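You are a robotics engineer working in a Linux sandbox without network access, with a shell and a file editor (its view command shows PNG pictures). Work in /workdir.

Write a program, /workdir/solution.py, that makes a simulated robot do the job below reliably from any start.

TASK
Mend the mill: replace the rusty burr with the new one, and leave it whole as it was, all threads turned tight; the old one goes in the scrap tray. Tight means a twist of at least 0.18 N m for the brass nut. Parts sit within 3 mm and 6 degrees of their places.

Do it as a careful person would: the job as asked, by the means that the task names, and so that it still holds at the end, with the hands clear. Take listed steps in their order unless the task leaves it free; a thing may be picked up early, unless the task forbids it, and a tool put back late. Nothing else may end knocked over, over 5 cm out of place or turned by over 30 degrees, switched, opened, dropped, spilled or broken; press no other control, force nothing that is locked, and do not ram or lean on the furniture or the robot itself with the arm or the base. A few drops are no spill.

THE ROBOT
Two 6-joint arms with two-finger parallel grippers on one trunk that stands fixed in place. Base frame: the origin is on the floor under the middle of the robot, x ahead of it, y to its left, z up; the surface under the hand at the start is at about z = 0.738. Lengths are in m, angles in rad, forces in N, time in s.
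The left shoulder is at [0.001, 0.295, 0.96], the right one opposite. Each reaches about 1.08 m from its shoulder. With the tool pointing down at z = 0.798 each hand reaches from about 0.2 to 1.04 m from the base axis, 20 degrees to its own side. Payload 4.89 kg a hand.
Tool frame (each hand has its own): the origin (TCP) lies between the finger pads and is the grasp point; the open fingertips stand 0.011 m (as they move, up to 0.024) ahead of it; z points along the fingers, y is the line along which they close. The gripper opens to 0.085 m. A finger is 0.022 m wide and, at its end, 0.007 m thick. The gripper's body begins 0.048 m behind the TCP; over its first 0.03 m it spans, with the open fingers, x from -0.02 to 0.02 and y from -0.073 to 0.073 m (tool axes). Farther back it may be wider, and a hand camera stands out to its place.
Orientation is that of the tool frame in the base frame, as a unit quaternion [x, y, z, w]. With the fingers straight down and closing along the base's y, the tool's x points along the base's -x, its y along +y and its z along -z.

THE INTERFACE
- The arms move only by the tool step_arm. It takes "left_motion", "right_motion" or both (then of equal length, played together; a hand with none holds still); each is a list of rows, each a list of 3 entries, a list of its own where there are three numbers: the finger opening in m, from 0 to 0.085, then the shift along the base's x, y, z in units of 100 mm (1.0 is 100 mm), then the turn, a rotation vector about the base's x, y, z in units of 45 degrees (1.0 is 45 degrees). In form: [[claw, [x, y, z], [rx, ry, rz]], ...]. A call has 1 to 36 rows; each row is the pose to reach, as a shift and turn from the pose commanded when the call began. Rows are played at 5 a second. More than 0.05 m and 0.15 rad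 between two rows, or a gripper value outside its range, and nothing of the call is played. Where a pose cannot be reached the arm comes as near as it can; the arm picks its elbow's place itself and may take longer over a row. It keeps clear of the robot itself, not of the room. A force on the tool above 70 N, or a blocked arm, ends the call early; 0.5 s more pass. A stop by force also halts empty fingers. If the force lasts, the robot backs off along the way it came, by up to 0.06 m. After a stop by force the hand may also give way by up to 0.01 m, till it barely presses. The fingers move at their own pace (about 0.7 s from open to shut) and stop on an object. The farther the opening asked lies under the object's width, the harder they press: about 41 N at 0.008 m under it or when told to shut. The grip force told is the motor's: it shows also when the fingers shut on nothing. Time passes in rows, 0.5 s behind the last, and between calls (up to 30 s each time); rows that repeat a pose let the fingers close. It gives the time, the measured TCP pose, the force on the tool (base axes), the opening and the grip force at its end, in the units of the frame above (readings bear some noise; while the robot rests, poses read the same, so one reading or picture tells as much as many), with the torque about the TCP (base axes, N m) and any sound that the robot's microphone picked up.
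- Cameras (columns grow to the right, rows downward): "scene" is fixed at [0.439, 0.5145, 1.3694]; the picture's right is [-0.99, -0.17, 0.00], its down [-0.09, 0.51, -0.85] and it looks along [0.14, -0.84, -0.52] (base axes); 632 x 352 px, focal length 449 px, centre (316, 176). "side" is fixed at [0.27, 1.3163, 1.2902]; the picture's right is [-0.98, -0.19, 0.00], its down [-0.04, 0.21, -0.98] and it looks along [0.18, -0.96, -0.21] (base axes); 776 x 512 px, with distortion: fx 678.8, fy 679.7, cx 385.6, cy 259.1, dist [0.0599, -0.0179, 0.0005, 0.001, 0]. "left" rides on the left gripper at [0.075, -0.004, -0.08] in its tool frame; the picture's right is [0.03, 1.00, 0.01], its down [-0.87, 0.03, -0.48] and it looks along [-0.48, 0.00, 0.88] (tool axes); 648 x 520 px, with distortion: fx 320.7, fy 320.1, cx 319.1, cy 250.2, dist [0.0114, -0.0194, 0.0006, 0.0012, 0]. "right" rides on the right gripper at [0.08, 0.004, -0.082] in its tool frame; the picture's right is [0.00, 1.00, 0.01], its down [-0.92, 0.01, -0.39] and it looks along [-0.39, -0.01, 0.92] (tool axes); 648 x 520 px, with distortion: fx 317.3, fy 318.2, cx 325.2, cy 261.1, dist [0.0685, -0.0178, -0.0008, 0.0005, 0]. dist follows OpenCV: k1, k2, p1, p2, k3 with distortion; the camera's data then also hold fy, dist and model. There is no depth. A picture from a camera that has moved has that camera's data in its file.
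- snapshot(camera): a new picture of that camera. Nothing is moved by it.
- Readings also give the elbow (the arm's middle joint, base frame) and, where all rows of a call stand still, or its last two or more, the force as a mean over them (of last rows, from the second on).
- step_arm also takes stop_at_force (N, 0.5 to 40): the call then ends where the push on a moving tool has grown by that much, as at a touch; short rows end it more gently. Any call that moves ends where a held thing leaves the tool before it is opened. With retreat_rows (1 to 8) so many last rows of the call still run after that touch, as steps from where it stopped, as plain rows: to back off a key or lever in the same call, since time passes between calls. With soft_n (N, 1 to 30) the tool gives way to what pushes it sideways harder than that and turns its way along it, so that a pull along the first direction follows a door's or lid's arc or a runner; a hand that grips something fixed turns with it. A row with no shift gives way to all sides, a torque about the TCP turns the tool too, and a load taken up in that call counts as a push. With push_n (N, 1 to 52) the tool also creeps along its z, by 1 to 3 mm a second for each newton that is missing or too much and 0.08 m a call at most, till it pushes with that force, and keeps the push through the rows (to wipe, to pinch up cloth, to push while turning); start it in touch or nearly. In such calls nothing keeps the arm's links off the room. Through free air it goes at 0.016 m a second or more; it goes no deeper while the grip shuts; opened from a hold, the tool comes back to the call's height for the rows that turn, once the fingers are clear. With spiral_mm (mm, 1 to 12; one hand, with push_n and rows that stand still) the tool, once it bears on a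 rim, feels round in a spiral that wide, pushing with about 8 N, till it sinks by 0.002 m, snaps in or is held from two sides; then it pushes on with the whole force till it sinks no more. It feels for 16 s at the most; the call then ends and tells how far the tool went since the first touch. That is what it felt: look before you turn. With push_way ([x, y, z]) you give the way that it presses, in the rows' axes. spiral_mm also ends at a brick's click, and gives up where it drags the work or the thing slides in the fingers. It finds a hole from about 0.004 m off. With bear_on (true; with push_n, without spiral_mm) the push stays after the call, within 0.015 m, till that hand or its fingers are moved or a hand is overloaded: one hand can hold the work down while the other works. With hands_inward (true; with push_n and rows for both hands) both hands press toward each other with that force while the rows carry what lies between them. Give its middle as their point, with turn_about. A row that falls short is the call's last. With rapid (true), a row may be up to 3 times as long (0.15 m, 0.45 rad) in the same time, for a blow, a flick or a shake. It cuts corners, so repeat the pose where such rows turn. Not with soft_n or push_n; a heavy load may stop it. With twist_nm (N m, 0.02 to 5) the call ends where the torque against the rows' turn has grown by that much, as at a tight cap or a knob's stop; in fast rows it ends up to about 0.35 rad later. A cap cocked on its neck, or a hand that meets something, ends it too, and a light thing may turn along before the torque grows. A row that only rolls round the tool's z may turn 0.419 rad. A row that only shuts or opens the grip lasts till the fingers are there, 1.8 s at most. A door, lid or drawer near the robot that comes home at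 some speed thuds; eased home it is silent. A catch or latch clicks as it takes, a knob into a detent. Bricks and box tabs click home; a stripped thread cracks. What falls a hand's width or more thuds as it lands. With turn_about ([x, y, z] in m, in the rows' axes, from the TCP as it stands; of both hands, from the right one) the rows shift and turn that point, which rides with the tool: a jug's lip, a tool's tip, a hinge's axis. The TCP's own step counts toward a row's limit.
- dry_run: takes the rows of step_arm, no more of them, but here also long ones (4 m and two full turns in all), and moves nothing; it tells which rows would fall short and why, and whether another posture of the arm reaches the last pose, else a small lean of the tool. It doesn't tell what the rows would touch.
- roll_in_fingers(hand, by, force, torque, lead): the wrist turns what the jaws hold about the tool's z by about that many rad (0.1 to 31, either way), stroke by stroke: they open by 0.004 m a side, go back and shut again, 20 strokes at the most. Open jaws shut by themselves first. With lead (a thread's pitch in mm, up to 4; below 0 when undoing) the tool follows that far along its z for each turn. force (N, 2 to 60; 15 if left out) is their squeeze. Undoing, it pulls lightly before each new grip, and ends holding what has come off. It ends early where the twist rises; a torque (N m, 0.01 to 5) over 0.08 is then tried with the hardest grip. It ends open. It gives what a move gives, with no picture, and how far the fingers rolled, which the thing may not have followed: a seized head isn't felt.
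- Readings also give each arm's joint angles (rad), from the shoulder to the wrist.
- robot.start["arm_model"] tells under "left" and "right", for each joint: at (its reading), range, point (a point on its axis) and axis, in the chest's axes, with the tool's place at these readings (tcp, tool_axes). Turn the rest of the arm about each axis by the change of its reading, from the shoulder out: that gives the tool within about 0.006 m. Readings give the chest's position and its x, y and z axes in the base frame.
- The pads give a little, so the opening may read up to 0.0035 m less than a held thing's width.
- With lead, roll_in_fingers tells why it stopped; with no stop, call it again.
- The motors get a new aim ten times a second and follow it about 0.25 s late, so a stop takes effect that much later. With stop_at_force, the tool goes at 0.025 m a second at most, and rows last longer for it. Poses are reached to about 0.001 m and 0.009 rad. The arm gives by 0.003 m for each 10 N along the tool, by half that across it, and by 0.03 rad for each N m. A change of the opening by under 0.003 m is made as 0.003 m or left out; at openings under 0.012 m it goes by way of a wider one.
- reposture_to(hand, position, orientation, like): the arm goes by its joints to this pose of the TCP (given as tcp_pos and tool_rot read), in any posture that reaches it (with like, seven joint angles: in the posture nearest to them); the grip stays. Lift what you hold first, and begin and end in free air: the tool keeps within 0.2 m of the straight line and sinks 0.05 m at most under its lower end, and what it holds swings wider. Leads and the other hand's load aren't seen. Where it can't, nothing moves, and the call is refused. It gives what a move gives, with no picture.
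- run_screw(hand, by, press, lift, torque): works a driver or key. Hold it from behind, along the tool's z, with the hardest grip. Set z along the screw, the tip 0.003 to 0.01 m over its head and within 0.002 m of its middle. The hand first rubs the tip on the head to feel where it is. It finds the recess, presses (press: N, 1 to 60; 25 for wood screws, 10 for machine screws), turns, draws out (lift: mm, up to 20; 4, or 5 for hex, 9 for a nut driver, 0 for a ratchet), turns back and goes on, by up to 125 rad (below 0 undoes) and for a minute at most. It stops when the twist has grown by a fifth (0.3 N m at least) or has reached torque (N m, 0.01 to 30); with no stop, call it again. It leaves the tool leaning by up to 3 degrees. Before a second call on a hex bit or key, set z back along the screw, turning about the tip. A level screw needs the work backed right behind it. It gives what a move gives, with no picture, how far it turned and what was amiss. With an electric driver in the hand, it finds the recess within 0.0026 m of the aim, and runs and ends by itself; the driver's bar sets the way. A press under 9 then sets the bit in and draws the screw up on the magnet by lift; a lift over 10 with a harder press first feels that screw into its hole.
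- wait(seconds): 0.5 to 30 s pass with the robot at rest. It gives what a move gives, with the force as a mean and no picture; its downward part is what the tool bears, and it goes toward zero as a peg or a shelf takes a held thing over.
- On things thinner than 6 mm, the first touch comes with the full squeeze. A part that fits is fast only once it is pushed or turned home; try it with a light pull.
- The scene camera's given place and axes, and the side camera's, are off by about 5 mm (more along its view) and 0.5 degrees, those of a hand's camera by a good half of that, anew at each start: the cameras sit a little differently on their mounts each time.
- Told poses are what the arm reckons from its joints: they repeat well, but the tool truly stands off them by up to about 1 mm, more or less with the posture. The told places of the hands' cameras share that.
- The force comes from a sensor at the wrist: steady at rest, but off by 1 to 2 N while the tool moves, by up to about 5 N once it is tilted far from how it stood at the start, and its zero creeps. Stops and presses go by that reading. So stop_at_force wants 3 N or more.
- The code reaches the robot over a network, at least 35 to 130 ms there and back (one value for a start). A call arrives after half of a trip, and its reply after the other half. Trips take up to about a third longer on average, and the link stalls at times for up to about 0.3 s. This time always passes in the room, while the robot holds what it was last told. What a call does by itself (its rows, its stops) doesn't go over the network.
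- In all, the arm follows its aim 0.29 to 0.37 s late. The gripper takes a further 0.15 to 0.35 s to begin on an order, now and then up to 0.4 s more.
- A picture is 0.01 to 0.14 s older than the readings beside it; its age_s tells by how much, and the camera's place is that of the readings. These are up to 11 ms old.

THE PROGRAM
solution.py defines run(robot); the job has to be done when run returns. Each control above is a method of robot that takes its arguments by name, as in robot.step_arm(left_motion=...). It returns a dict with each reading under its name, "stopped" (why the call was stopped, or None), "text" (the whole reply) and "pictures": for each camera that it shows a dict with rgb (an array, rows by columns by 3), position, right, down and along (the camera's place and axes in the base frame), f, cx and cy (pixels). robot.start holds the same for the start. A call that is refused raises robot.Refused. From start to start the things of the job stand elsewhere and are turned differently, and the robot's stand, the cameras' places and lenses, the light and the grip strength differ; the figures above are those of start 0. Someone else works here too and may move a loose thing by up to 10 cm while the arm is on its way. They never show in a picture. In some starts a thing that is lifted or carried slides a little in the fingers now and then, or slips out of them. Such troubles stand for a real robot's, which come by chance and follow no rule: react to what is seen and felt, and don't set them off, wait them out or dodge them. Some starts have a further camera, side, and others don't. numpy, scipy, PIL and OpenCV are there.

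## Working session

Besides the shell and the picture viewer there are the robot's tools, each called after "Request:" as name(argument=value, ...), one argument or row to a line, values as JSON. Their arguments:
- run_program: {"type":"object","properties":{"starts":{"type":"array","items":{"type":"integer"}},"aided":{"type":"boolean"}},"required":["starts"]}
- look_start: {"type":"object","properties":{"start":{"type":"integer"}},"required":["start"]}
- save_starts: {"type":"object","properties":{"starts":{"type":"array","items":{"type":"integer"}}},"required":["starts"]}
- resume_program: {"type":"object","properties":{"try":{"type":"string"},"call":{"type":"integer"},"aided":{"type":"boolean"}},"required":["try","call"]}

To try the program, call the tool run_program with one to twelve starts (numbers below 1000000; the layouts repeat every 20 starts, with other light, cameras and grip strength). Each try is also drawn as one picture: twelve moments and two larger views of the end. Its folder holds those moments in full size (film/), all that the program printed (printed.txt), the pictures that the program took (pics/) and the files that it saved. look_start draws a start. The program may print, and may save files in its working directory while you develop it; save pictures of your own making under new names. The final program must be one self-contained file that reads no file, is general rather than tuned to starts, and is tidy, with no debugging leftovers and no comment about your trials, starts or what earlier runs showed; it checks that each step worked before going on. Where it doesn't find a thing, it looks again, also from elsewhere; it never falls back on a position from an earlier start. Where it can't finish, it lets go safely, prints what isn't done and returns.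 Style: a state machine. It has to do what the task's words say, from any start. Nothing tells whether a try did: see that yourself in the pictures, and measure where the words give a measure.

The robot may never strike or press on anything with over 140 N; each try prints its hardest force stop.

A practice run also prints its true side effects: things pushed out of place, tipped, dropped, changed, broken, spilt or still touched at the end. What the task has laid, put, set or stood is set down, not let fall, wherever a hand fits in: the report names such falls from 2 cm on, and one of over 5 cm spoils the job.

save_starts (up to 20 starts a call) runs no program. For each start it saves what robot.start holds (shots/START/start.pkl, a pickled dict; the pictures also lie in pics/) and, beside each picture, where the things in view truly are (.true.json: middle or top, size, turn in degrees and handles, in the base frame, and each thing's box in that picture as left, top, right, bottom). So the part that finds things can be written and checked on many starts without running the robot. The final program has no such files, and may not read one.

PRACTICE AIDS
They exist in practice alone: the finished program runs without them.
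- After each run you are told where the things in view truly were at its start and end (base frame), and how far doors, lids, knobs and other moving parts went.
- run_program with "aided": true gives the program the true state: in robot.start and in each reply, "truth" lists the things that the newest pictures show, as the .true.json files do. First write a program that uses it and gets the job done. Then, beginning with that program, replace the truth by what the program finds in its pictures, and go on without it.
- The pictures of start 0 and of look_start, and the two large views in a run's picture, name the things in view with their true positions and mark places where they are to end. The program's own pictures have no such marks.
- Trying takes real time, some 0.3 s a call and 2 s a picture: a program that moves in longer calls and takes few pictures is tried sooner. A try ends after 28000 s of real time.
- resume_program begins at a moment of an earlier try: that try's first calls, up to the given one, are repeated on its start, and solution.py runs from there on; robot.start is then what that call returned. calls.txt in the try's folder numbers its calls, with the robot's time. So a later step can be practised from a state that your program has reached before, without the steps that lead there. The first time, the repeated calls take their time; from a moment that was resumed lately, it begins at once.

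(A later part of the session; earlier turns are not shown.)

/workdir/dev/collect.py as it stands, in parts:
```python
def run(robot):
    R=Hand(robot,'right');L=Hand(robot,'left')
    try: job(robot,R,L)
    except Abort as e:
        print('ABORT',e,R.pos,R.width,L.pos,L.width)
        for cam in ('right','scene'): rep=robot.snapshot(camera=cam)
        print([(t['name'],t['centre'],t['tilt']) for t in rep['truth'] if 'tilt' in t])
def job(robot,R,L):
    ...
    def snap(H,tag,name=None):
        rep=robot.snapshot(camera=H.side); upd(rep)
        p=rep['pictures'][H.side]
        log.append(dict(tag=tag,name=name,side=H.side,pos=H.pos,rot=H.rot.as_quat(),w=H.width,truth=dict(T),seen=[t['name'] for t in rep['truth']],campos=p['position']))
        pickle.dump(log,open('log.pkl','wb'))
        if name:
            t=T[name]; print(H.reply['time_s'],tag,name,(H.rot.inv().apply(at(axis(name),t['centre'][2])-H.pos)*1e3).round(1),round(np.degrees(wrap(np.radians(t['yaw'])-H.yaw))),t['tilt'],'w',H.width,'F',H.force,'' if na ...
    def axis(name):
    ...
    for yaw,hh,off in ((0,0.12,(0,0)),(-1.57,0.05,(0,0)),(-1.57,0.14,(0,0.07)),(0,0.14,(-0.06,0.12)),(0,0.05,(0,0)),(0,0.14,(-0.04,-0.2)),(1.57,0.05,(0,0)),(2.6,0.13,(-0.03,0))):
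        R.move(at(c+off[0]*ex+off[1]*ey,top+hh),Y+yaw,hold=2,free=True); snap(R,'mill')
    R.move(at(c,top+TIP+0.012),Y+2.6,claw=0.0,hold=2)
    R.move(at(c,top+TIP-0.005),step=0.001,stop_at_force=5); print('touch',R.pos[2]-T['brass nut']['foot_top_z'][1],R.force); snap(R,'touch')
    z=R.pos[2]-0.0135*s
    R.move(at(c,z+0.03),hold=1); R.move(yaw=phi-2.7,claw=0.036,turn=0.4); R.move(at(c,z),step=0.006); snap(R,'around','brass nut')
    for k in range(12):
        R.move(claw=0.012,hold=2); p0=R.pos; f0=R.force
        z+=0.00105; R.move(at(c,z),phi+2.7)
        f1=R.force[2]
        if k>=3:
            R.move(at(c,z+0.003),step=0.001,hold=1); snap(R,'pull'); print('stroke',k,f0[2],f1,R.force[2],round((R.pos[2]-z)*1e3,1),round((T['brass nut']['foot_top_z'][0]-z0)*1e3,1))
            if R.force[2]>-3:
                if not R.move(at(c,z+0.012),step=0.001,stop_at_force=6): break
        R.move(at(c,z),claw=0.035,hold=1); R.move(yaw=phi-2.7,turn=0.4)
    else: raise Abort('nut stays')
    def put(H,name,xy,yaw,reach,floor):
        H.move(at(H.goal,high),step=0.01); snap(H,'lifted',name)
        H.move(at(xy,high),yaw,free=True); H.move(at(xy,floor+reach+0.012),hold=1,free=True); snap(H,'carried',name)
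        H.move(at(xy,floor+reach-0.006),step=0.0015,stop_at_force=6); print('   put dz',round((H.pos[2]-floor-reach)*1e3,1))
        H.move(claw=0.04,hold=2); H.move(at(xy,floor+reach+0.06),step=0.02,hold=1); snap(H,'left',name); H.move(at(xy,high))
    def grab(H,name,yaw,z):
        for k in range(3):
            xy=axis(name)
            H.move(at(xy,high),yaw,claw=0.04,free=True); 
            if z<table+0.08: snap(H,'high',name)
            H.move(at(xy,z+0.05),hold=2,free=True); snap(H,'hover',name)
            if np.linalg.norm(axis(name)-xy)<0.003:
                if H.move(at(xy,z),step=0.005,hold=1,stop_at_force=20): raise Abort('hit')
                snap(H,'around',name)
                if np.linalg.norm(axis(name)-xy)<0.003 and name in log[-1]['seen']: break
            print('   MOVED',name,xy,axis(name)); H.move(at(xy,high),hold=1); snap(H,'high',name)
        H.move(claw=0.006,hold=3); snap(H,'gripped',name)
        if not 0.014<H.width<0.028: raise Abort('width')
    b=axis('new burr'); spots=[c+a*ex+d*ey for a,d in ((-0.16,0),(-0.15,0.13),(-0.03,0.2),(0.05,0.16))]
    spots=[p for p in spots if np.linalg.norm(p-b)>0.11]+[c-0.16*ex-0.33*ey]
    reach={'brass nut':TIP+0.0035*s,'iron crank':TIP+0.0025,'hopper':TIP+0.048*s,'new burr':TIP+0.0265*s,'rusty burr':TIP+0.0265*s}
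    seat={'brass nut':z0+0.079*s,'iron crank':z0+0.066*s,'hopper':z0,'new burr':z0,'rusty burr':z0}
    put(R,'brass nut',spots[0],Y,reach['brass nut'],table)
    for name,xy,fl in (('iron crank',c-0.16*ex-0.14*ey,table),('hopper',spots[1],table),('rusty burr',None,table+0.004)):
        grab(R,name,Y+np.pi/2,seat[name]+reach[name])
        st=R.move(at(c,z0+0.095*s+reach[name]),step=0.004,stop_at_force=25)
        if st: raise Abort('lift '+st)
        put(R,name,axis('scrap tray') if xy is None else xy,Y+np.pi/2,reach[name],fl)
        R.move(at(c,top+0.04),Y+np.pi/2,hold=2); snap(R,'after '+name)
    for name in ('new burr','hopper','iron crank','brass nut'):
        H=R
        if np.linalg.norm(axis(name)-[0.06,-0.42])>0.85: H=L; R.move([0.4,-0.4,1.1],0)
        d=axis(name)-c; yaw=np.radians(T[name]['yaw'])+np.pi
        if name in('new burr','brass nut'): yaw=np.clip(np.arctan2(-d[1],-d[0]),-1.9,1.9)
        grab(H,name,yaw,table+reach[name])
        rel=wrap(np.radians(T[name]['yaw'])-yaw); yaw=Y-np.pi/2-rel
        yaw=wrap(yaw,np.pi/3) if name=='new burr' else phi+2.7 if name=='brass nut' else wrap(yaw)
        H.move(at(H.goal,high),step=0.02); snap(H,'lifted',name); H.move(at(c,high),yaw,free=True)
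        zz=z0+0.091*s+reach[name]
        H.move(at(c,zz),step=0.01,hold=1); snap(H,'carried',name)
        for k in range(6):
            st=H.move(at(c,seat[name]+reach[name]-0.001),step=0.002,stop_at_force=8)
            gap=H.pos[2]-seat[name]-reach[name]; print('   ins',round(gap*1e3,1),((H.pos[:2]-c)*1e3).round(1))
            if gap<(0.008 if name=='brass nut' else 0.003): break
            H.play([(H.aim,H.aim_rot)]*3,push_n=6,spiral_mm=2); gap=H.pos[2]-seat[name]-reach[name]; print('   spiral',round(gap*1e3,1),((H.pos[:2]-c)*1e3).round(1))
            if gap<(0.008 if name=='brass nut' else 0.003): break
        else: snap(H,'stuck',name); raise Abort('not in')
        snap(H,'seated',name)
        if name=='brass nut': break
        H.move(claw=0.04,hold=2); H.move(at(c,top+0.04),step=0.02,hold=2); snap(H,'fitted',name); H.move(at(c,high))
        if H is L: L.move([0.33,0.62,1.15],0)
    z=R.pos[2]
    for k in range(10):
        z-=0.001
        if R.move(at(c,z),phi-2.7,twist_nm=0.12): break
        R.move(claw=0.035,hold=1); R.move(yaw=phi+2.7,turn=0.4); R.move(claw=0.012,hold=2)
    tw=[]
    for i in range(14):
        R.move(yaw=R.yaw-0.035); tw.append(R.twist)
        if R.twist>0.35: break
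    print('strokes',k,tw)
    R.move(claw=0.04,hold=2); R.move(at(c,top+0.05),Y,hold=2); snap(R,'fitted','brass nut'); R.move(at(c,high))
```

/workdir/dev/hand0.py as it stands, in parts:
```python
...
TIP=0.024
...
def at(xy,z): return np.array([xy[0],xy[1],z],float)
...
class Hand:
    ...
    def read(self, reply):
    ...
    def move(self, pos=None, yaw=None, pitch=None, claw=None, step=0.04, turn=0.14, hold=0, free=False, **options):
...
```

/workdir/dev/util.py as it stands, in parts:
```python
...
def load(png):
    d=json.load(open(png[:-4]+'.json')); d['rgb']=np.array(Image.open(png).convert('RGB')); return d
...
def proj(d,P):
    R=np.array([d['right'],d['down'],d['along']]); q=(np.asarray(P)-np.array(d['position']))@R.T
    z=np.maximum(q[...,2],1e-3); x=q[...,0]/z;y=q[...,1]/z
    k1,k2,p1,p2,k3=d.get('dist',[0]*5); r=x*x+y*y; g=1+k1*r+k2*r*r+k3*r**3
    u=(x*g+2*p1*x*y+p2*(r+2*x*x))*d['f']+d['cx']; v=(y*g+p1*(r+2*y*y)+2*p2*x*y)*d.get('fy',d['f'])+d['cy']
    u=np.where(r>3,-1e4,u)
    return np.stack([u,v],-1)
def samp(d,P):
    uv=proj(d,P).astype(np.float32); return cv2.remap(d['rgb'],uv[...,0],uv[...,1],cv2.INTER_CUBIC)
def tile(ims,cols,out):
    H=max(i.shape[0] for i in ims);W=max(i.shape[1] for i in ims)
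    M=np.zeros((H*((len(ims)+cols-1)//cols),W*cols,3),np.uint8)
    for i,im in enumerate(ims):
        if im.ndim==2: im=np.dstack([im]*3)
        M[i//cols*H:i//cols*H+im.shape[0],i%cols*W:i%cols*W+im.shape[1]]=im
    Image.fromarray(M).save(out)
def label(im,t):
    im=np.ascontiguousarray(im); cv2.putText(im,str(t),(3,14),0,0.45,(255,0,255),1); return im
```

View /workdir/v/a.png

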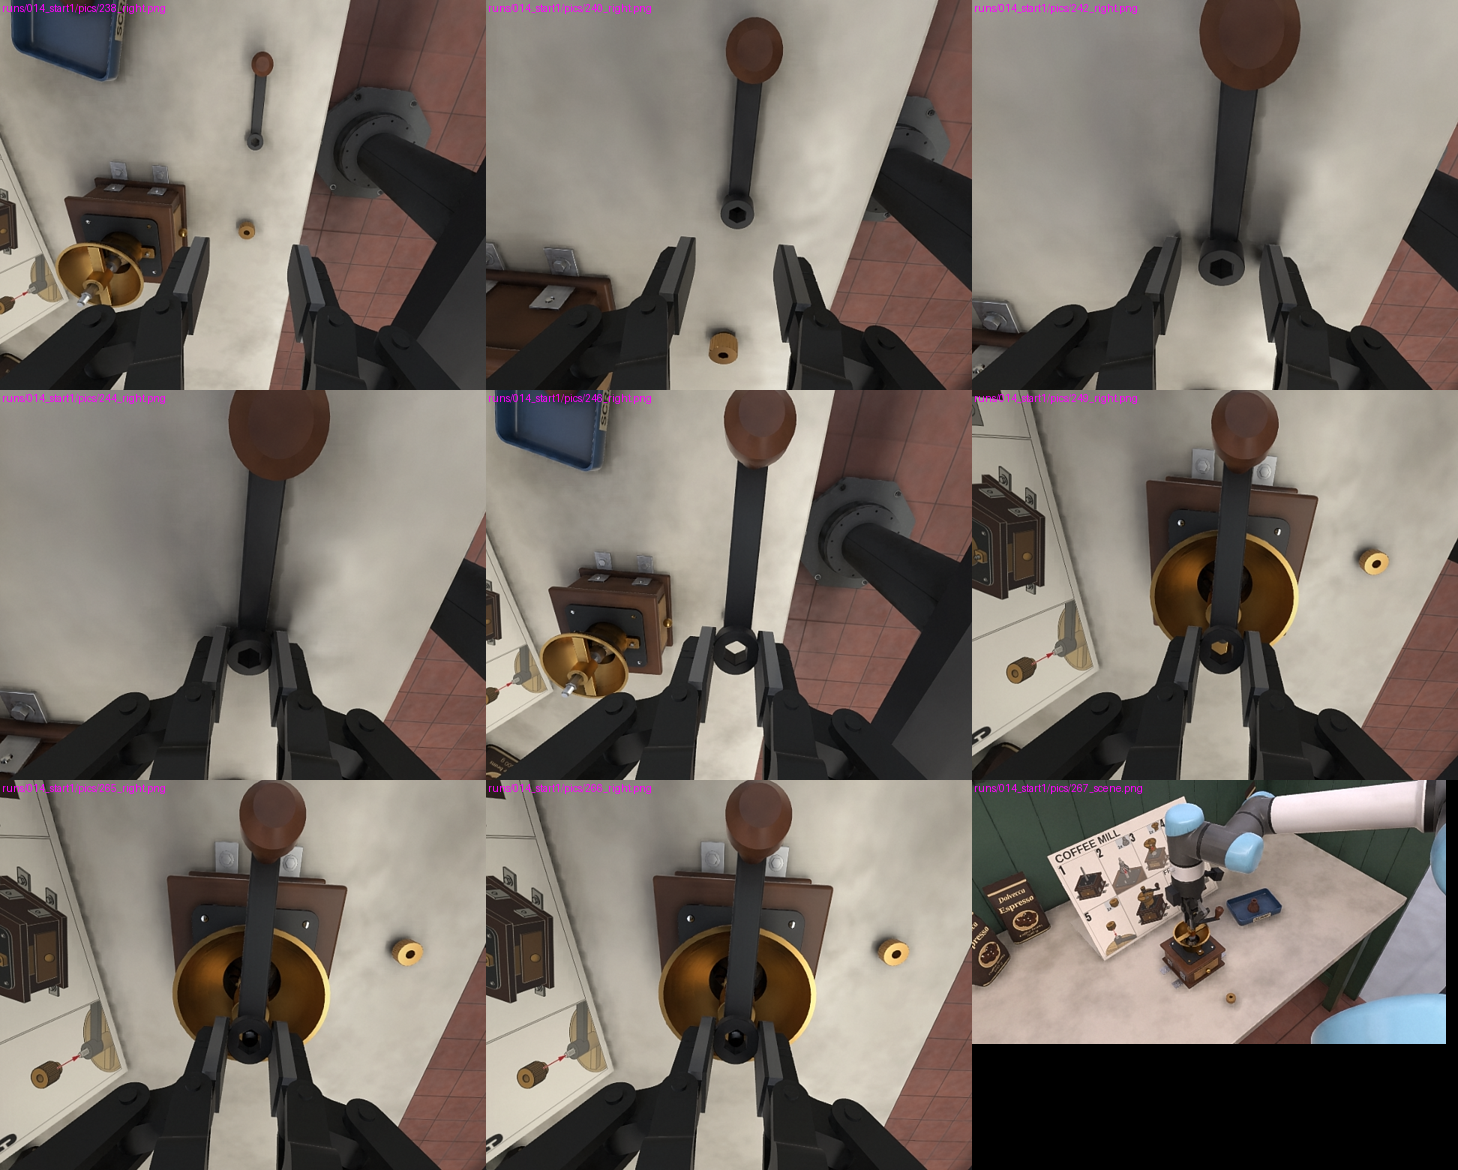

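```bash
cd /workdir && python3 - <<'E'
s=open('dev/collect.py').read()
s=s.replace("'iron crank':TIP+0.0025","'iron crank':TIP+0.006*s")
s=s.replace("grab(R,name,Y+np.pi/2,seat","gy=Y if name=='iron crank' else Y+np.pi/2\n        grab(R,name,gy,seat")
s=s.replace("if xy is None else xy,Y+np.pi/2,reach","if xy is None else xy,gy,reach")
s=s.replace("yaw=np.radians(T[name]['yaw'])+np.pi\n","yaw=np.radians(T[name]['yaw'])+(np.pi/2 if name=='iron crank' else np.pi)\n")
s=s.replace("z+=0.00105; R.move(at(c,z),phi+2.7)","z+=0.00105; R.move(at(c,z)); R.move(yaw=phi+2.7,turn=0.3)")
s=s.replace("        if R.move(at(c,z),phi-2.7,twist_nm=0.12): break","        R.move(at(c,z))\n        if R.move(yaw=phi-2.7,turn=0.3 if k<4 else 0.14,twist_nm=0.12): break")
s=s.replace("for k in range(6):\n            st=H","for k in range(3):\n            st=H")
s=s.replace("t=T[name]; print(H.reply","t=T[name]; note(H.reply").replace("print('stroke',k","note('stroke',k").replace("print('   put dz","note('   put dz")
s=s.replace("def run(robot):","def note(*a):\n    with open('notes.txt','a') as f: print(*a,file=f)\ndef run(robot):")
s=s.replace("print('   ins',","print('   ins',name,")
open('dev/collect.py','w').write(s)
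E
cat dev/hand0.py dev/collect.py > solution.py; python3 -c "import ast;ast.parse(open('solution.py').read())"
```

```text
(no output)
```

Request:
run_program(
  starts=[1,2,3,4,5,7],
  aided=true,
)

```text
start 1: the program ran to its end; ended at 452 s after 254 calls; force stops 0; side effects: mill nut is still touched; picture: runs/015_start1/film.png
truly, at the start (base frame, m): new burr middle [0.702, 0.249, 0.765], turned -160.0 degrees; hopper middle [0.645, 0.004, 0.858], turned -88.0 degrees; iron crank middle [0.647, -0.04, 0.911], turned -88.0 degrees; brass nut middle [0.645, 0.004, 0.915], turned -88.0 degrees; rusty burr middle [0.645, 0.004, 0.842], turned -88.0 degrees; scrap tray top [0.698, -0.274, 0.751], turned -103.0 degrees
truly, at the end (base frame, m): new burr middle [0.645, 0.004, 0.842], turned -27.0 degrees; hopper middle [0.645, 0.005, 0.858], turned -88.0 degrees; iron crank middle [0.647, -0.041, 0.909], turned -88.0 degrees; brass nut middle [0.645, 0.004, 0.923], turned -128.0 degrees; rusty burr middle [0.698, -0.273, 0.769], turned -88.0 degrees; scrap tray top [0.698, -0.274, 0.751], turned -103.0 degrees; leaflet middle [0.925, -0.009, 0.889], turned -84.0 degrees; scrap tray middle [0.698, -0.274, 0.761], turned -103.0 degrees
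touch 0.023799999999999932 [ 0.3 -0.2  0.9]
   ins new burr -0.1 [0.5 0.5]
   ins hopper 0.1 [ 0.1 -0.2]
   MOVED iron crank [ 0.4894389  -0.14129591] [ 0.50670098 -0.08796629]
   ins iron crank 0.9 [-0.2  0.5]
   ins brass nut 9.2 [-0.4  0.4]
   spiral 9.2 [-0.6  0.3]
   ins brass nut 9.2 [-0.5  0.3]
   spiral 8.2 [-0.6  0.3]
   ins brass nut 8.2 [-0.5  0.4]
   spiral 8.2 [-0.5  0.4]
ABORT not in [0.6445 0.0044 0.9406] 0.0248 [0.3295 0.6197 1.1496] 0.0403
[('new burr', [0.645, 0.004, 0.842], 0), ('hopper', [0.645, 0.005, 0.858], 0), ('iron crank', [0.647, -0.041, 0.909], 4), ('brass nut', [0.645, 0.004, 0.923], 0), ('rusty burr', [0.698, -0.273, 0.769], 0), ('leaflet', [0.925, -0.009, 0.889], 0), ('scrap tray', [0.698, -0.274, 0.761], 0)]

start 2: the program ran to its end; ended at 263 s after 158 calls; force stops 0; side effects: none; picture: runs/015_start2/film.png
truly, at the start (base frame, m): new burr middle [0.523, 0.098, 0.759], turned 69.0 degrees; hopper middle [0.516, -0.125, 0.85], turned -96.0 degrees; iron crank middle [0.511, -0.169, 0.902], turned -96.0 degrees; brass nut middle [0.516, -0.125, 0.91], turned -28.0 degrees; rusty burr middle [0.516, -0.125, 0.835], turned -96.0 degrees; scrap tray top [0.524, -0.439, 0.744], turned -76.0 degrees; scrap tray middle [0.524, -0.439, 0.753], turned -76.0 degrees; leaflet middle [0.844, -0.225, 0.874], turned -98.0 degrees
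truly, at the end (base frame, m): new burr middle [0.516, 0.096, 0.759], turned 78.0 degrees; hopper middle [0.381, 0.02, 0.774], turned -96.0 degrees; iron crank middle [0.338, -0.291, 0.759], turned -95.0 degrees; brass nut middle [0.357, -0.108, 0.749], turned -152.0 degrees; rusty burr middle [0.524, -0.438, 0.762], turned -91.0 degrees; scrap tray top [0.524, -0.439, 0.744], turned -76.0 degrees; coffee bean bag middle [0.95, 0.159, 0.839], turned -105.0 degrees
touch 0.024699999999999944 [-0.3 -0.2  0.8]
   STOP 262.6 stopped in row 5 (right hand): the held thing left the tool; the commanded pose is now the measured one
ABORT stopped in row 5 (right hand): the held thing left the tool; the commanded pose is now the measured one [0.5229 0.0988 0.8747] 0.0064 [0.3295 0.619  1.1502] 0.0851
[('new burr', [0.516, 0.096, 0.759], 0), ('hopper', [0.381, 0.02, 0.774], 0), ('iron crank', [0.338, -0.291, 0.759], 0), ('brass nut', [0.357, -0.108, 0.749], 0), ('rusty burr', [0.524, -0.438, 0.762], 0), ('coffee bean bag', [0.95, 0.159, 0.839], 0)]

start 3: the program ran to its end; ended at 224 s after 129 calls; force stops 0; side effects: the hand isn't clear of mill hopper; picture: runs/015_start3/film.png
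truly, at the start (base frame, m): new burr middle [0.473, 0.137, 0.763], turned 53.0 degrees; hopper middle [0.542, -0.047, 0.852], turned -91.0 degrees; iron crank middle [0.542, -0.09, 0.903], turned -91.0 degrees; brass nut middle [0.542, -0.047, 0.907], turned -91.0 degrees; rusty burr middle [0.542, -0.047, 0.837], turned -91.0 degrees; scrap tray top [0.596, -0.335, 0.75], turned -108.0 degrees; scrap tray middle [0.596, -0.335, 0.761], turned -108.0 degrees
truly, at the end (base frame, m): new burr middle [0.473, 0.137, 0.763], turned 53.0 degrees; hopper middle [0.572, 0.133, 0.778], turned -92.0 degrees; iron crank middle [0.378, -0.227, 0.764], turned -91.0 degrees; brass nut middle [0.382, -0.044, 0.754], turned 99.0 degrees; rusty burr middle [0.542, -0.047, 0.837], turned -91.0 degrees; scrap tray top [0.596, -0.335, 0.75], turned -108.0 degrees; coffee bean bag middle [0.935, 0.267, 0.838], turned -90.0 degrees; leaflet middle [0.858, -0.172, 0.882], turned -82.0 degrees
touch 0.023799999999999932 [0.9 0.8 0.8]
   EXTRA 223.4 {'heard': 'thud'}
   STOP 223.4 stopped in row 5 (right hand): the held thing left the tool; the commanded pose is now the measured one
ABORT stopped in row 5 (right hand): the held thing left the tool; the commanded pose is now the measured one [0.595  0.1123 0.8376] 0.0068 [0.3296 0.6198 1.1493] 0.0852
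[('new burr', [0.473, 0.137, 0.763], 0), ('hopper', [0.572, 0.133, 0.778], 0), ('iron crank', [0.378, -0.227, 0.764], 0), ('brass nut', [0.382, -0.044, 0.754], 0), ('rusty burr', [0.542, -0.047, 0.837], 0), ('coffee bean bag', [0.935, 0.267, 0.838], 0), ('leaflet', [0.858, -0.172, 0.882], 0)]

start 4: the program crashed; ended at 393 s after 236 calls; force stops 0; side effects: mill nut is still touched; picture: runs/015_start4/film.png
truly, at the start (base frame, m): new burr middle [0.405, 0.17, 0.767], turned -87.0 degrees; hopper middle [0.562, 0.143, 0.859], turned -76.0 degrees; iron crank middle [0.573, 0.099, 0.913], turned -76.0 degrees; brass nut middle [0.562, 0.143, 0.917], turned -76.0 degrees; rusty burr middle [0.562, 0.143, 0.844], turned -76.0 degrees; scrap tray top [0.692, -0.113, 0.752], turned -59.0 degrees
truly, at the end (base frame, m): new burr middle [0.562, 0.143, 0.844], turned -76.0 degrees; hopper middle [0.562, 0.143, 0.859], turned -76.0 degrees; iron crank middle [0.573, 0.099, 0.911], turned -76.0 degrees; brass nut middle [0.553, 0.166, 0.996], turned -21.0 degrees; rusty burr middle [0.692, -0.113, 0.77], turned -76.0 degrees; scrap tray top [0.692, -0.113, 0.752], turned -59.0 degrees; leaflet middle [0.85, 0.129, 0.884], turned -62.0 degrees; scrap tray middle [0.692, -0.113, 0.761], turned -59.0 degrees
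touch 0.02399999999999991 [-0.2  0.2  1.4]
   ins new burr -0.2 [0.5 0.1]
   ins hopper -0.7 [ 0.3 -0.1]
   MOVED iron crank [ 0.44108102 -0.03220635] [ 0.41528218 -0.10111292]
   ins iron crank -0.0 [0.  0.7]
Traceback (most recent call last):
  File "solution.py", line 63, in run
    try: job(robot,R,L)
         ~~~^^^^^^^^^^^
  File "solution.py", line 146, in job
    H.move(at(c,zz),step=0.01,hold=1); snap(H,'carried',name)
    ~~~~~~^^^^^^^^^^^^^^^^^^^^^^^^^^^
  File "solution.py", line 53, in move
    stop=self.play([(q[:3],attitude(*q[3:])) for q in part],**options)
  File "solution.py", line 35, in play
    self.read(self.robot.step_arm(**{self.side + "_motion": rows}, **options))
              ~~~~~~~~~~~~~~~~~~~^^^^^^^^^^^^^^^^^^^^^^^^^^^^^^^^^^^^^^^^^^^^
Refused: row 1 steps farther than a row can; nothing moved

start 5: the program crashed; ended at 151 s after 89 calls; force stops 0; side effects: mill nut is still touched; picture: runs/015_start5/film.png
truly, at the start (base frame, m): new burr middle [0.447, 0.151, 0.753], turned 135.0 degrees; hopper middle [0.657, 0.136, 0.842], turned -79.0 degrees; iron crank middle [0.665, 0.094, 0.894], turned -79.0 degrees; brass nut middle [0.657, 0.136, 0.897], turned -79.0 degrees; rusty burr middle [0.657, 0.136, 0.827], turned -79.0 degrees; scrap tray top [0.737, -0.15, 0.739], turned -95.0 degrees; scrap tray middle [0.737, -0.15, 0.749], turned -95.0 degrees
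truly, at the end (base frame, m): new burr middle [0.447, 0.151, 0.753], turned 135.0 degrees; hopper middle [0.657, 0.136, 0.842], turned -79.0 degrees; iron crank middle [0.665, 0.094, 0.894], turned -79.0 degrees; brass nut middle [0.606, 0.272, 0.974], turned 157.0 degrees; rusty burr middle [0.657, 0.136, 0.827], turned -79.0 degrees; scrap tray top [0.737, -0.15, 0.739], turned -95.0 degrees; leaflet middle [0.957, 0.106, 0.876], turned -82.0 degrees
touch 0.02410000000000001 [0.4 0.  0.6]
Traceback (most recent call last):
  File "solution.py", line 63, in run
    try: job(robot,R,L)
         ~~~^^^^^^^^^^^
  File "solution.py", line 128, in job
    put(R,'brass nut',spots[0],Y,reach['brass nut'],table)
    ~~~^^^^^^^^^^^^^^^^^^^^^^^^^^^^^^^^^^^^^^^^^^^^^^^^^^^
  File "solution.py", line 108, in put
    H.move(at(xy,high),yaw,free=True); H.move(at(xy,floor+reach+0.012),hold=1,free=True); snap(H,'carried',name)
                                       ~~~~~~^^^^^^^^^^^^^^^^^^^^^^^^^^^^^^^^^^^^^^^^^^^
  File "solution.py", line 53, in move
    stop=self.play([(q[:3],attitude(*q[3:])) for q in part],**options)
  File "solution.py", line 35, in play
    self.read(self.robot.step_arm(**{self.side + "_motion": rows}, **options))
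              ~~~~~~~~~~~~~~~~~~~^^^^^^^^^^^^^^^^^^^^^^^^^^^^^^^^^^^^^^^^^^^^
Refused: row 1 steps farther than a row can; nothing moved

start 7: the program ran to its end; ended at 466 s after 269 calls; force stops 0; side effects: none; picture: runs/015_start7/film.png
truly, at the start (base frame, m): new burr middle [0.759, -0.007, 0.752], turned -82.0 degrees; hopper middle [0.653, -0.017, 0.842], turned -97.0 degrees; iron crank middle [0.648, -0.06, 0.894], turned -97.0 degrees; brass nut middle [0.653, -0.017, 0.897], turned -97.0 degrees; rusty burr middle [0.653, -0.017, 0.827], turned -97.0 degrees; scrap tray top [0.599, -0.17, 0.739], turned 85.0 degrees; scrap tray middle [0.599, -0.17, 0.748], turned 85.0 degrees
truly, at the end (base frame, m): new burr middle [0.653, -0.017, 0.827], turned 23.0 degrees; hopper middle [0.653, -0.017, 0.842], turned -97.0 degrees; iron crank middle [0.648, -0.06, 0.894], turned -97.0 degrees; brass nut middle [0.653, -0.017, 0.897], turned -73.0 degrees; rusty burr middle [0.599, -0.17, 0.757], turned -97.0 degrees; scrap tray top [0.599, -0.17, 0.739], turned 85.0 degrees; scrap tray middle [0.599, -0.17, 0.748], turned 85.0 degrees; leaflet middle [0.961, -0.102, 0.866], turned -87.0 degrees
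touch 0.023599999999999954 [0.1 0.4 1.6]
   ins new burr -0.4 [0.3 0.3]
   ins hopper 0.3 [ 0.1 -0.2]
   ins iron crank 1.2 [-0.3  0.3]
   ins brass nut 7.6 [-0.6  0.6]
strokes 5 [0.23, 0.25, 0.27, 0.28, 0.38]
```

```bash
cd /workdir; tail -5 runs/015_start5/calls.txt | cut -c1-400; echo; tail -5 runs/015_start4/calls.txt | cut -c1-400; tail -4 runs/015_start5/notes.txt; tail -3 runs/015_start4/notes.txt;  for s in 2 3; do tail -5 runs/015_start$s/notes.txt; tail -4 runs/015_start$s/calls.txt | cut -c1-200; done
```

```text
84 144.1 s step_arm
85 146.0 s step_arm
86 146.1 s snapshot
87 150.2 s step_arm
88 151.2 s step_arm

231 382.2 s snapshot
232 385.4 s step_arm
233 385.5 s snapshot
234 390.5 s step_arm
235 393.1 s step_arm
stroke 4 0.2 0.1 -5.7 0.0 85.0
stroke 5 0.5 -0.3 -8.8 -0.6 86.0
stroke 6 0.0 0.4 -0.9 1.8 89.0
146.0 lifted brass nut [-0.1 -0.3 19.4] 97 0 w 0.0244 F [ 0.5 -0.2 -0.9] 
379.8 around brass nut [-0.2 -0.6 18.7] 178 0 w 0.0405 F [ 0.1 -0.4  0.7] 
382.1 gripped brass nut [-0.6  0.3 18.7] 177 0 w 0.0255 F [ 0.4 -0.4  0.9] 
385.4 lifted brass nut [-0.5 -0.4 19.3] 177 0 w 0.0255 F [-0.4 -0.4 -0.5] 
242.9 left rusty burr [-2.  -0.9 92.8] -175 0 w 0.0403 F [ 0.3  0.  -0.5] 
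253.3 high new burr [  1.2   0.2 245.1] 161 0 w 0.0403 F [ 0.  -0.8 -0.3] 
255.5 hover new burr [ 0.5  0.3 82.7] 161 0 w 0.0403 F [-0.1 -0.1  0.5] 
258.8 around new burr [-0.6  0.2 32. ] 161 0 w 0.0403 F [-0.3 -0.2  0.4] 
261.0 gripped new burr [-1.6 -0.6 32.3] 162 0 w 0.0192 F [-0.2 -0.3  0.2] 
155 261.1 s snapshot
156 262.6 s step_arm
157 262.7 s snapshot
158 262.9 s snapshot
199.0 left iron crank [ 0.5  0.1 71.3] -90 0 w 0.0404 F [ 0.4  1.3 -1.5] 
207.4 hover hopper [-0.3  0.5 89. ] -180 0 w 0.0404 F [-0.2  0.   0.3] 
210.7 around hopper [-0.1  0.3 39. ] -180 0 w 0.0404 F [0.4 0.8 0. ] 
213.0 gripped hopper [ 0.2  0.2 39.1] -180 0 w 0.0208 F [1.2 1.2 0. ] 
219.8 lifted hopper [ 0.8 -0.1 39.5] -180 0 w 0.0208 F [-0.1  0.2 -4. ] 
126 221.7 s step_arm
127 223.4 s step_arm
128 223.5 s snapshot
129 223.6 s snapshot
```

View /workdir/runs/015_start5/film.png

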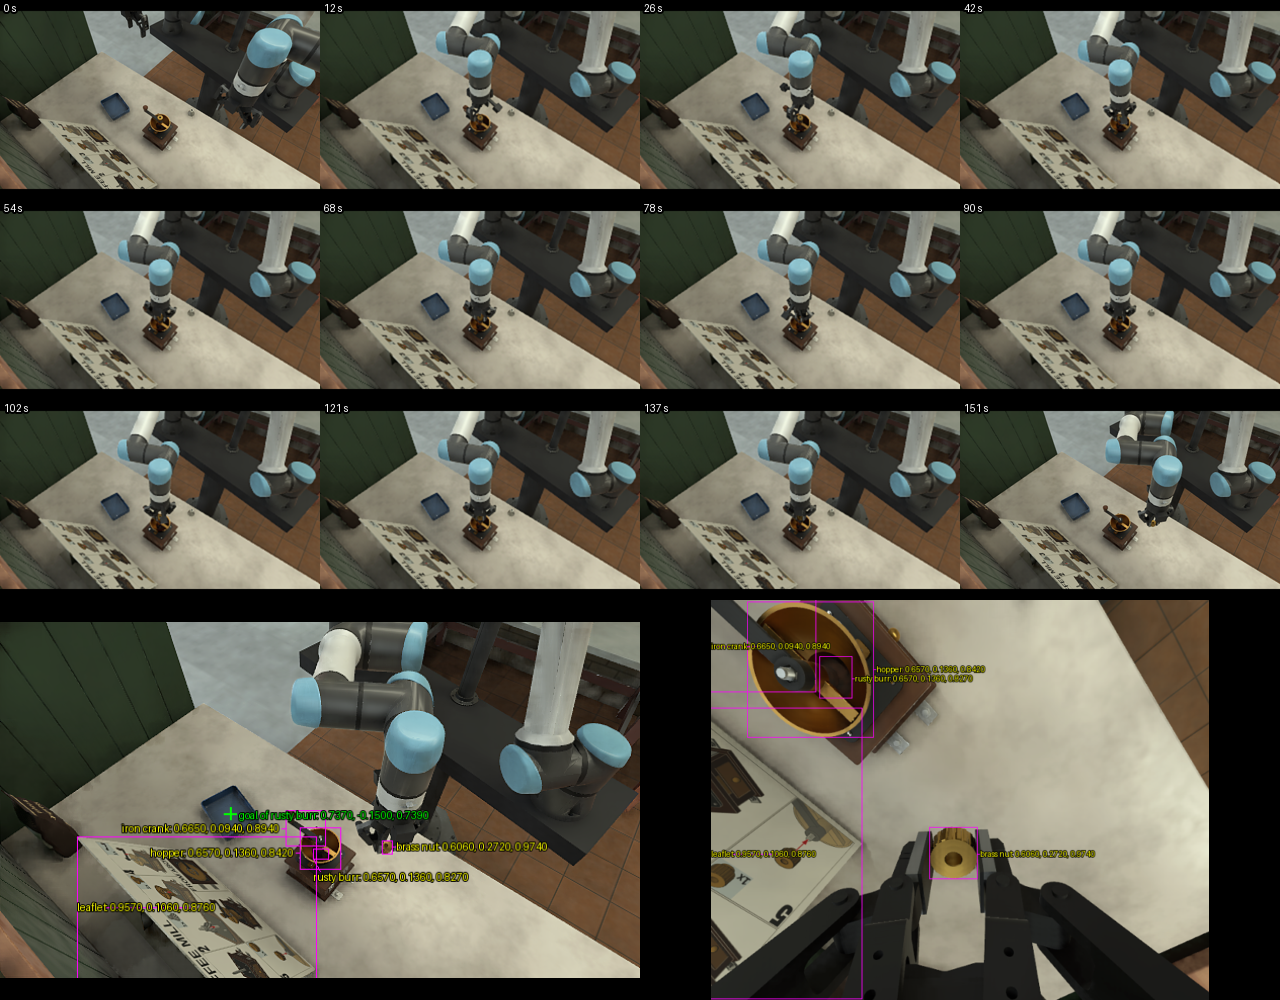

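```bash
cd /workdir
cat >> dev/util.py <<'E'
def runlog(run):
    L=pickle.load(open(f'runs/{run}/log.pkl','rb'))
    fs=[f for f in sorted(glob.glob(f'runs/{run}/pics/*.png')) if not f.split('/')[-1].startswith('000')]
    for l,f in zip(L,fs): l['file']=f
    return L
def crop(d,P,half,size=360):
    u,v=proj(d,P); 
    z=(np.array(P)-d['position'])@np.array(d['along']); h=half*d['f']/z; k=size/(2*h)
    M=np.array([[k,0,size/2-k*u],[0,k,size/2-k*v]])
    return cv2.warpAffine(d['rgb'],M,(size,size),flags=cv2.INTER_CUBIC),M
E
cat > dev/t1.py <<'E'
from util import *
ims=[]
for run in ('015_start4','015_start7'):
    L=runlog(run)
    for name,tags,half in (('brass nut',('high','hover','around','carried'),.03),('new burr',('high','hover','around','carried'),.035)):
        for tag in tags:
            l=[l for l in L if l['name']==name and l['tag']==tag][-1]
            d=load(l['file']); ims.append(label(crop(d,l['truth'][name]['centre'],half)[0],l['file'][5:]+' '+tag))
tile(ims,4,'v/a.png')
E
python3 dev/t1.py
```

```text
(no output)
```

View /workdir/v/a.png

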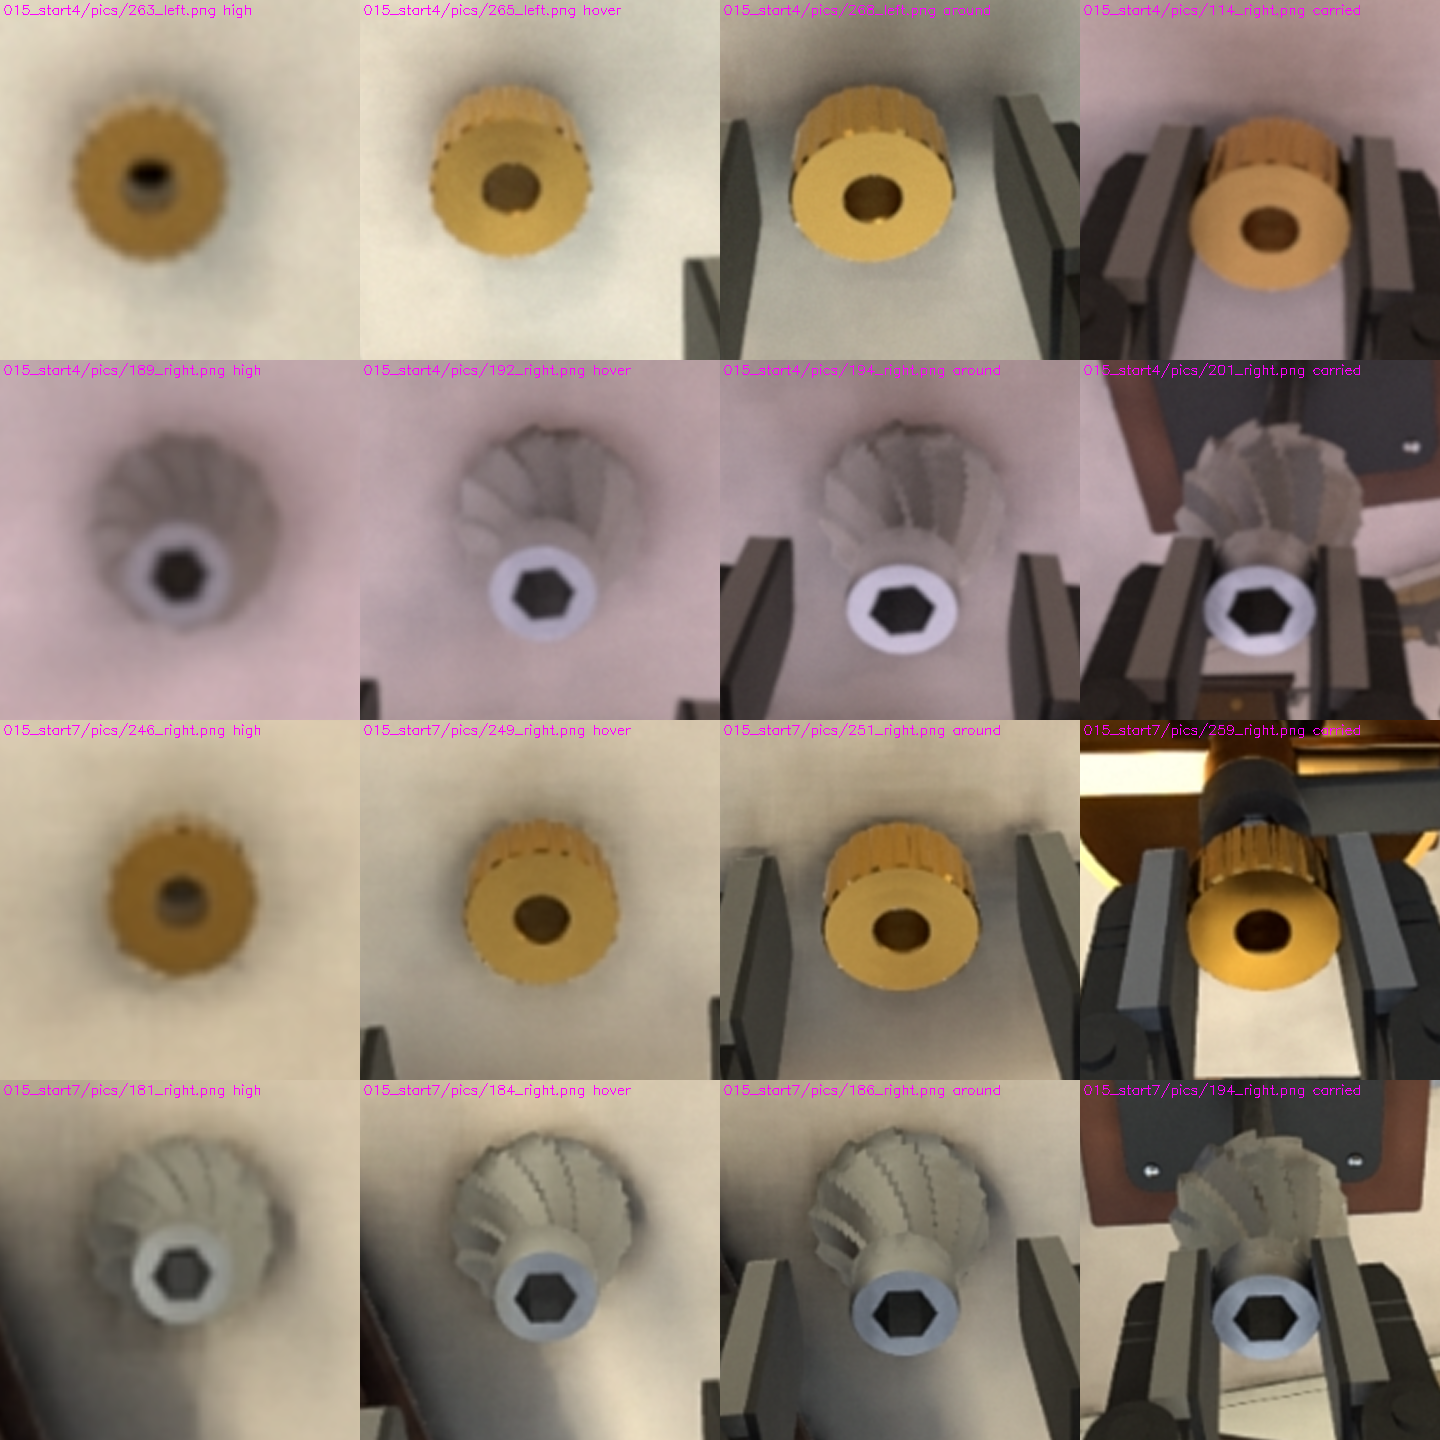

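```bash
cd /workdir && cat > dev/t1.py <<'E'
from util import *
ims=[]
L=runlog('015_start7')
for name,tags,half in (('hopper',('high','hover','carried'),.06),('iron crank',('high','hover','carried'),.07)):
    for tag in tags:
        l=[l for l in L if l['name']==name and l['tag']==tag][-1]
        d=load(l['file']); ims.append(label(crop(d,l['truth'][name]['centre'],half,480)[0],l['file'][5:]+' '+tag))
c=L[0]['truth']['hopper']['centre']
for tag,k in (('mill',5),('after hopper',0),('after rusty burr',0)):
    l=[l for l in L if l['tag']==tag][k]
    d=load(l['file']); ims.append(label(crop(d,c,.07,480)[0],l['file'][5:]+' '+tag))
tile(ims,3,'v/a.png')
E
python3 dev/t1.py; ls runs/002_start0/pics/*.png runs/005_start0/pics/*.png | xargs -n1 basename | tr '\n' ' '
```

```text
000_left.png 000_right.png 000_scene.png 000_side.png 003_right.png 006_right.png 008_right.png 010_right.png 014_right.png 019_right.png 022_right.png 034_right.png 037_right.png 042_right.png 046_right.png 048_right.png 051_right.png 057_right.png 059_right.png 063_right.png 068_right.png 072_right.png 074_right.png 077_right.png 083_right.png 085_right.png 089_right.png 093_right.png 097_right.png 099_right.png 102_right.png 108_right.png 110_right.png 114_right.png 118_right.png 122_right.png 124_right.png 127_right.png 
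```

View /workdir/v/a.png

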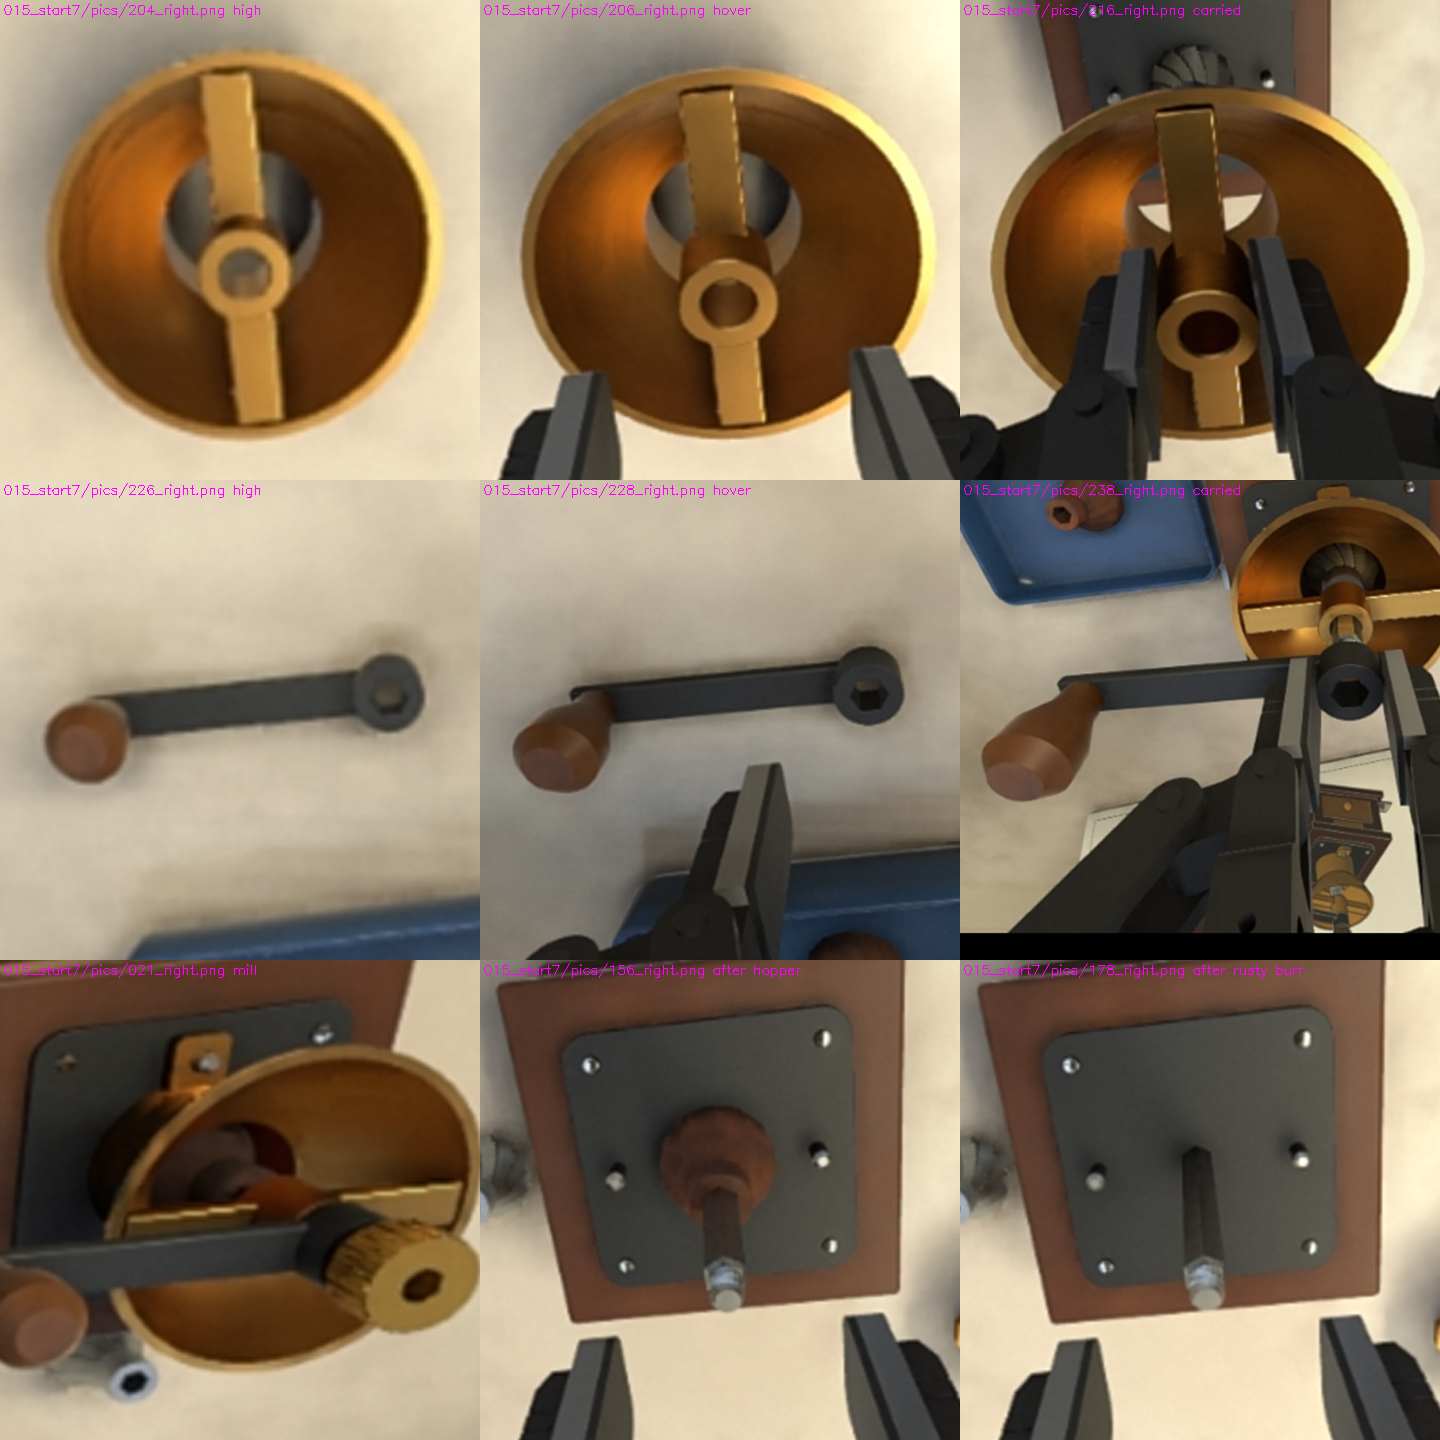

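```bash
cd /workdir && cat > dev/t2.py <<'E'
from util import *
for f in sorted(glob.glob('runs/005_start0/pics/*right.png'))+sorted(glob.glob('runs/002_start0/pics/*right.png')):
    d=load(f)
    if d['along'][2]>-0.85: print(f,np.round(d['position'],3),np.round(d['along'],2))
c=np.array([0.587,-0.115,0.812]); ims=[]
for f in ['runs/005_start0/pics/%s_right.png'%n for n in ('051','077','102','127')]:
    d=load(f); v=c-d['position']; v[2]=0; v/=np.linalg.norm(v); r=np.array([v[1],-v[0],0])
    k=5; a,z=np.meshgrid(np.arange(-70,70,1/k),np.arange(110,-30,-1/k))
    im=samp(d,c+a[...,None]*r/1e3+z[...,None]*np.array([0,0,1e-3])); im=(255*(im/255)**0.7).astype(np.uint8)
    for g in range(0,140,10):
        im[g*k,::4]=(0,255,255); im[::4,g*k]=(0,255,255); cv2.putText(im,str(110-g),(0,g*k),0,0.4,(255,0,0)); cv2.putText(im,str(g-70),(g*k,695),0,0.4,(255,0,0))
    ims.append(im)
tile(ims,2,'v/a.png')
E
python3 dev/t2.py; python3 - <<'E'
import pickle,numpy as np
L=pickle.load(open('/workdir/runs/015_start7/log.pkl','rb'))
for k,t in L[0]['truth'].items(): print(k,t['size'],t['centre'],t.get('foot_top_z'))
E
```

```text
runs/005_start0/pics/051_right.png [ 0.415 -0.065  0.89 ] [ 0.9  -0.25 -0.36]
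runs/005_start0/pics/077_right.png [ 0.414 -0.066  0.89 ] [ 0.9  -0.24 -0.36]
runs/005_start0/pics/102_right.png [ 0.415 -0.065  0.86 ] [ 0.9  -0.25 -0.36]
runs/005_start0/pics/127_right.png [ 0.415 -0.066  0.862] [ 0.9  -0.24 -0.36]
runs/002_start0/pics/003_right.png [ 0.582 -0.243  1.054] [ 0.76 -0.21 -0.62]
runs/002_start0/pics/006_right.png [ 0.582 -0.083  1.054] [ 0.76 -0.21 -0.62]
runs/002_start0/pics/014_right.png [ 0.393 -0.112  0.882] [ 0.89 -0.   -0.45]
new burr [0.038, 0.038, 0.036] [0.759, -0.007, 0.752] [0.733, 0.77]
hopper [0.093, 0.093, 0.067] [0.653, -0.017, 0.842] [0.808, 0.875]
iron crank [0.108, 0.023, 0.037] [0.648, -0.06, 0.894] [0.875, 0.913]
brass nut [0.025, 0.025, 0.017] [0.653, -0.017, 0.897] [0.889, 0.906]
rusty burr [0.038, 0.038, 0.036] [0.653, -0.017, 0.827] [0.808, 0.845]
scrap tray [0.153, 0.114, 0.027] [0.599, -0.17, 0.748] [0.733, 0.763]
```

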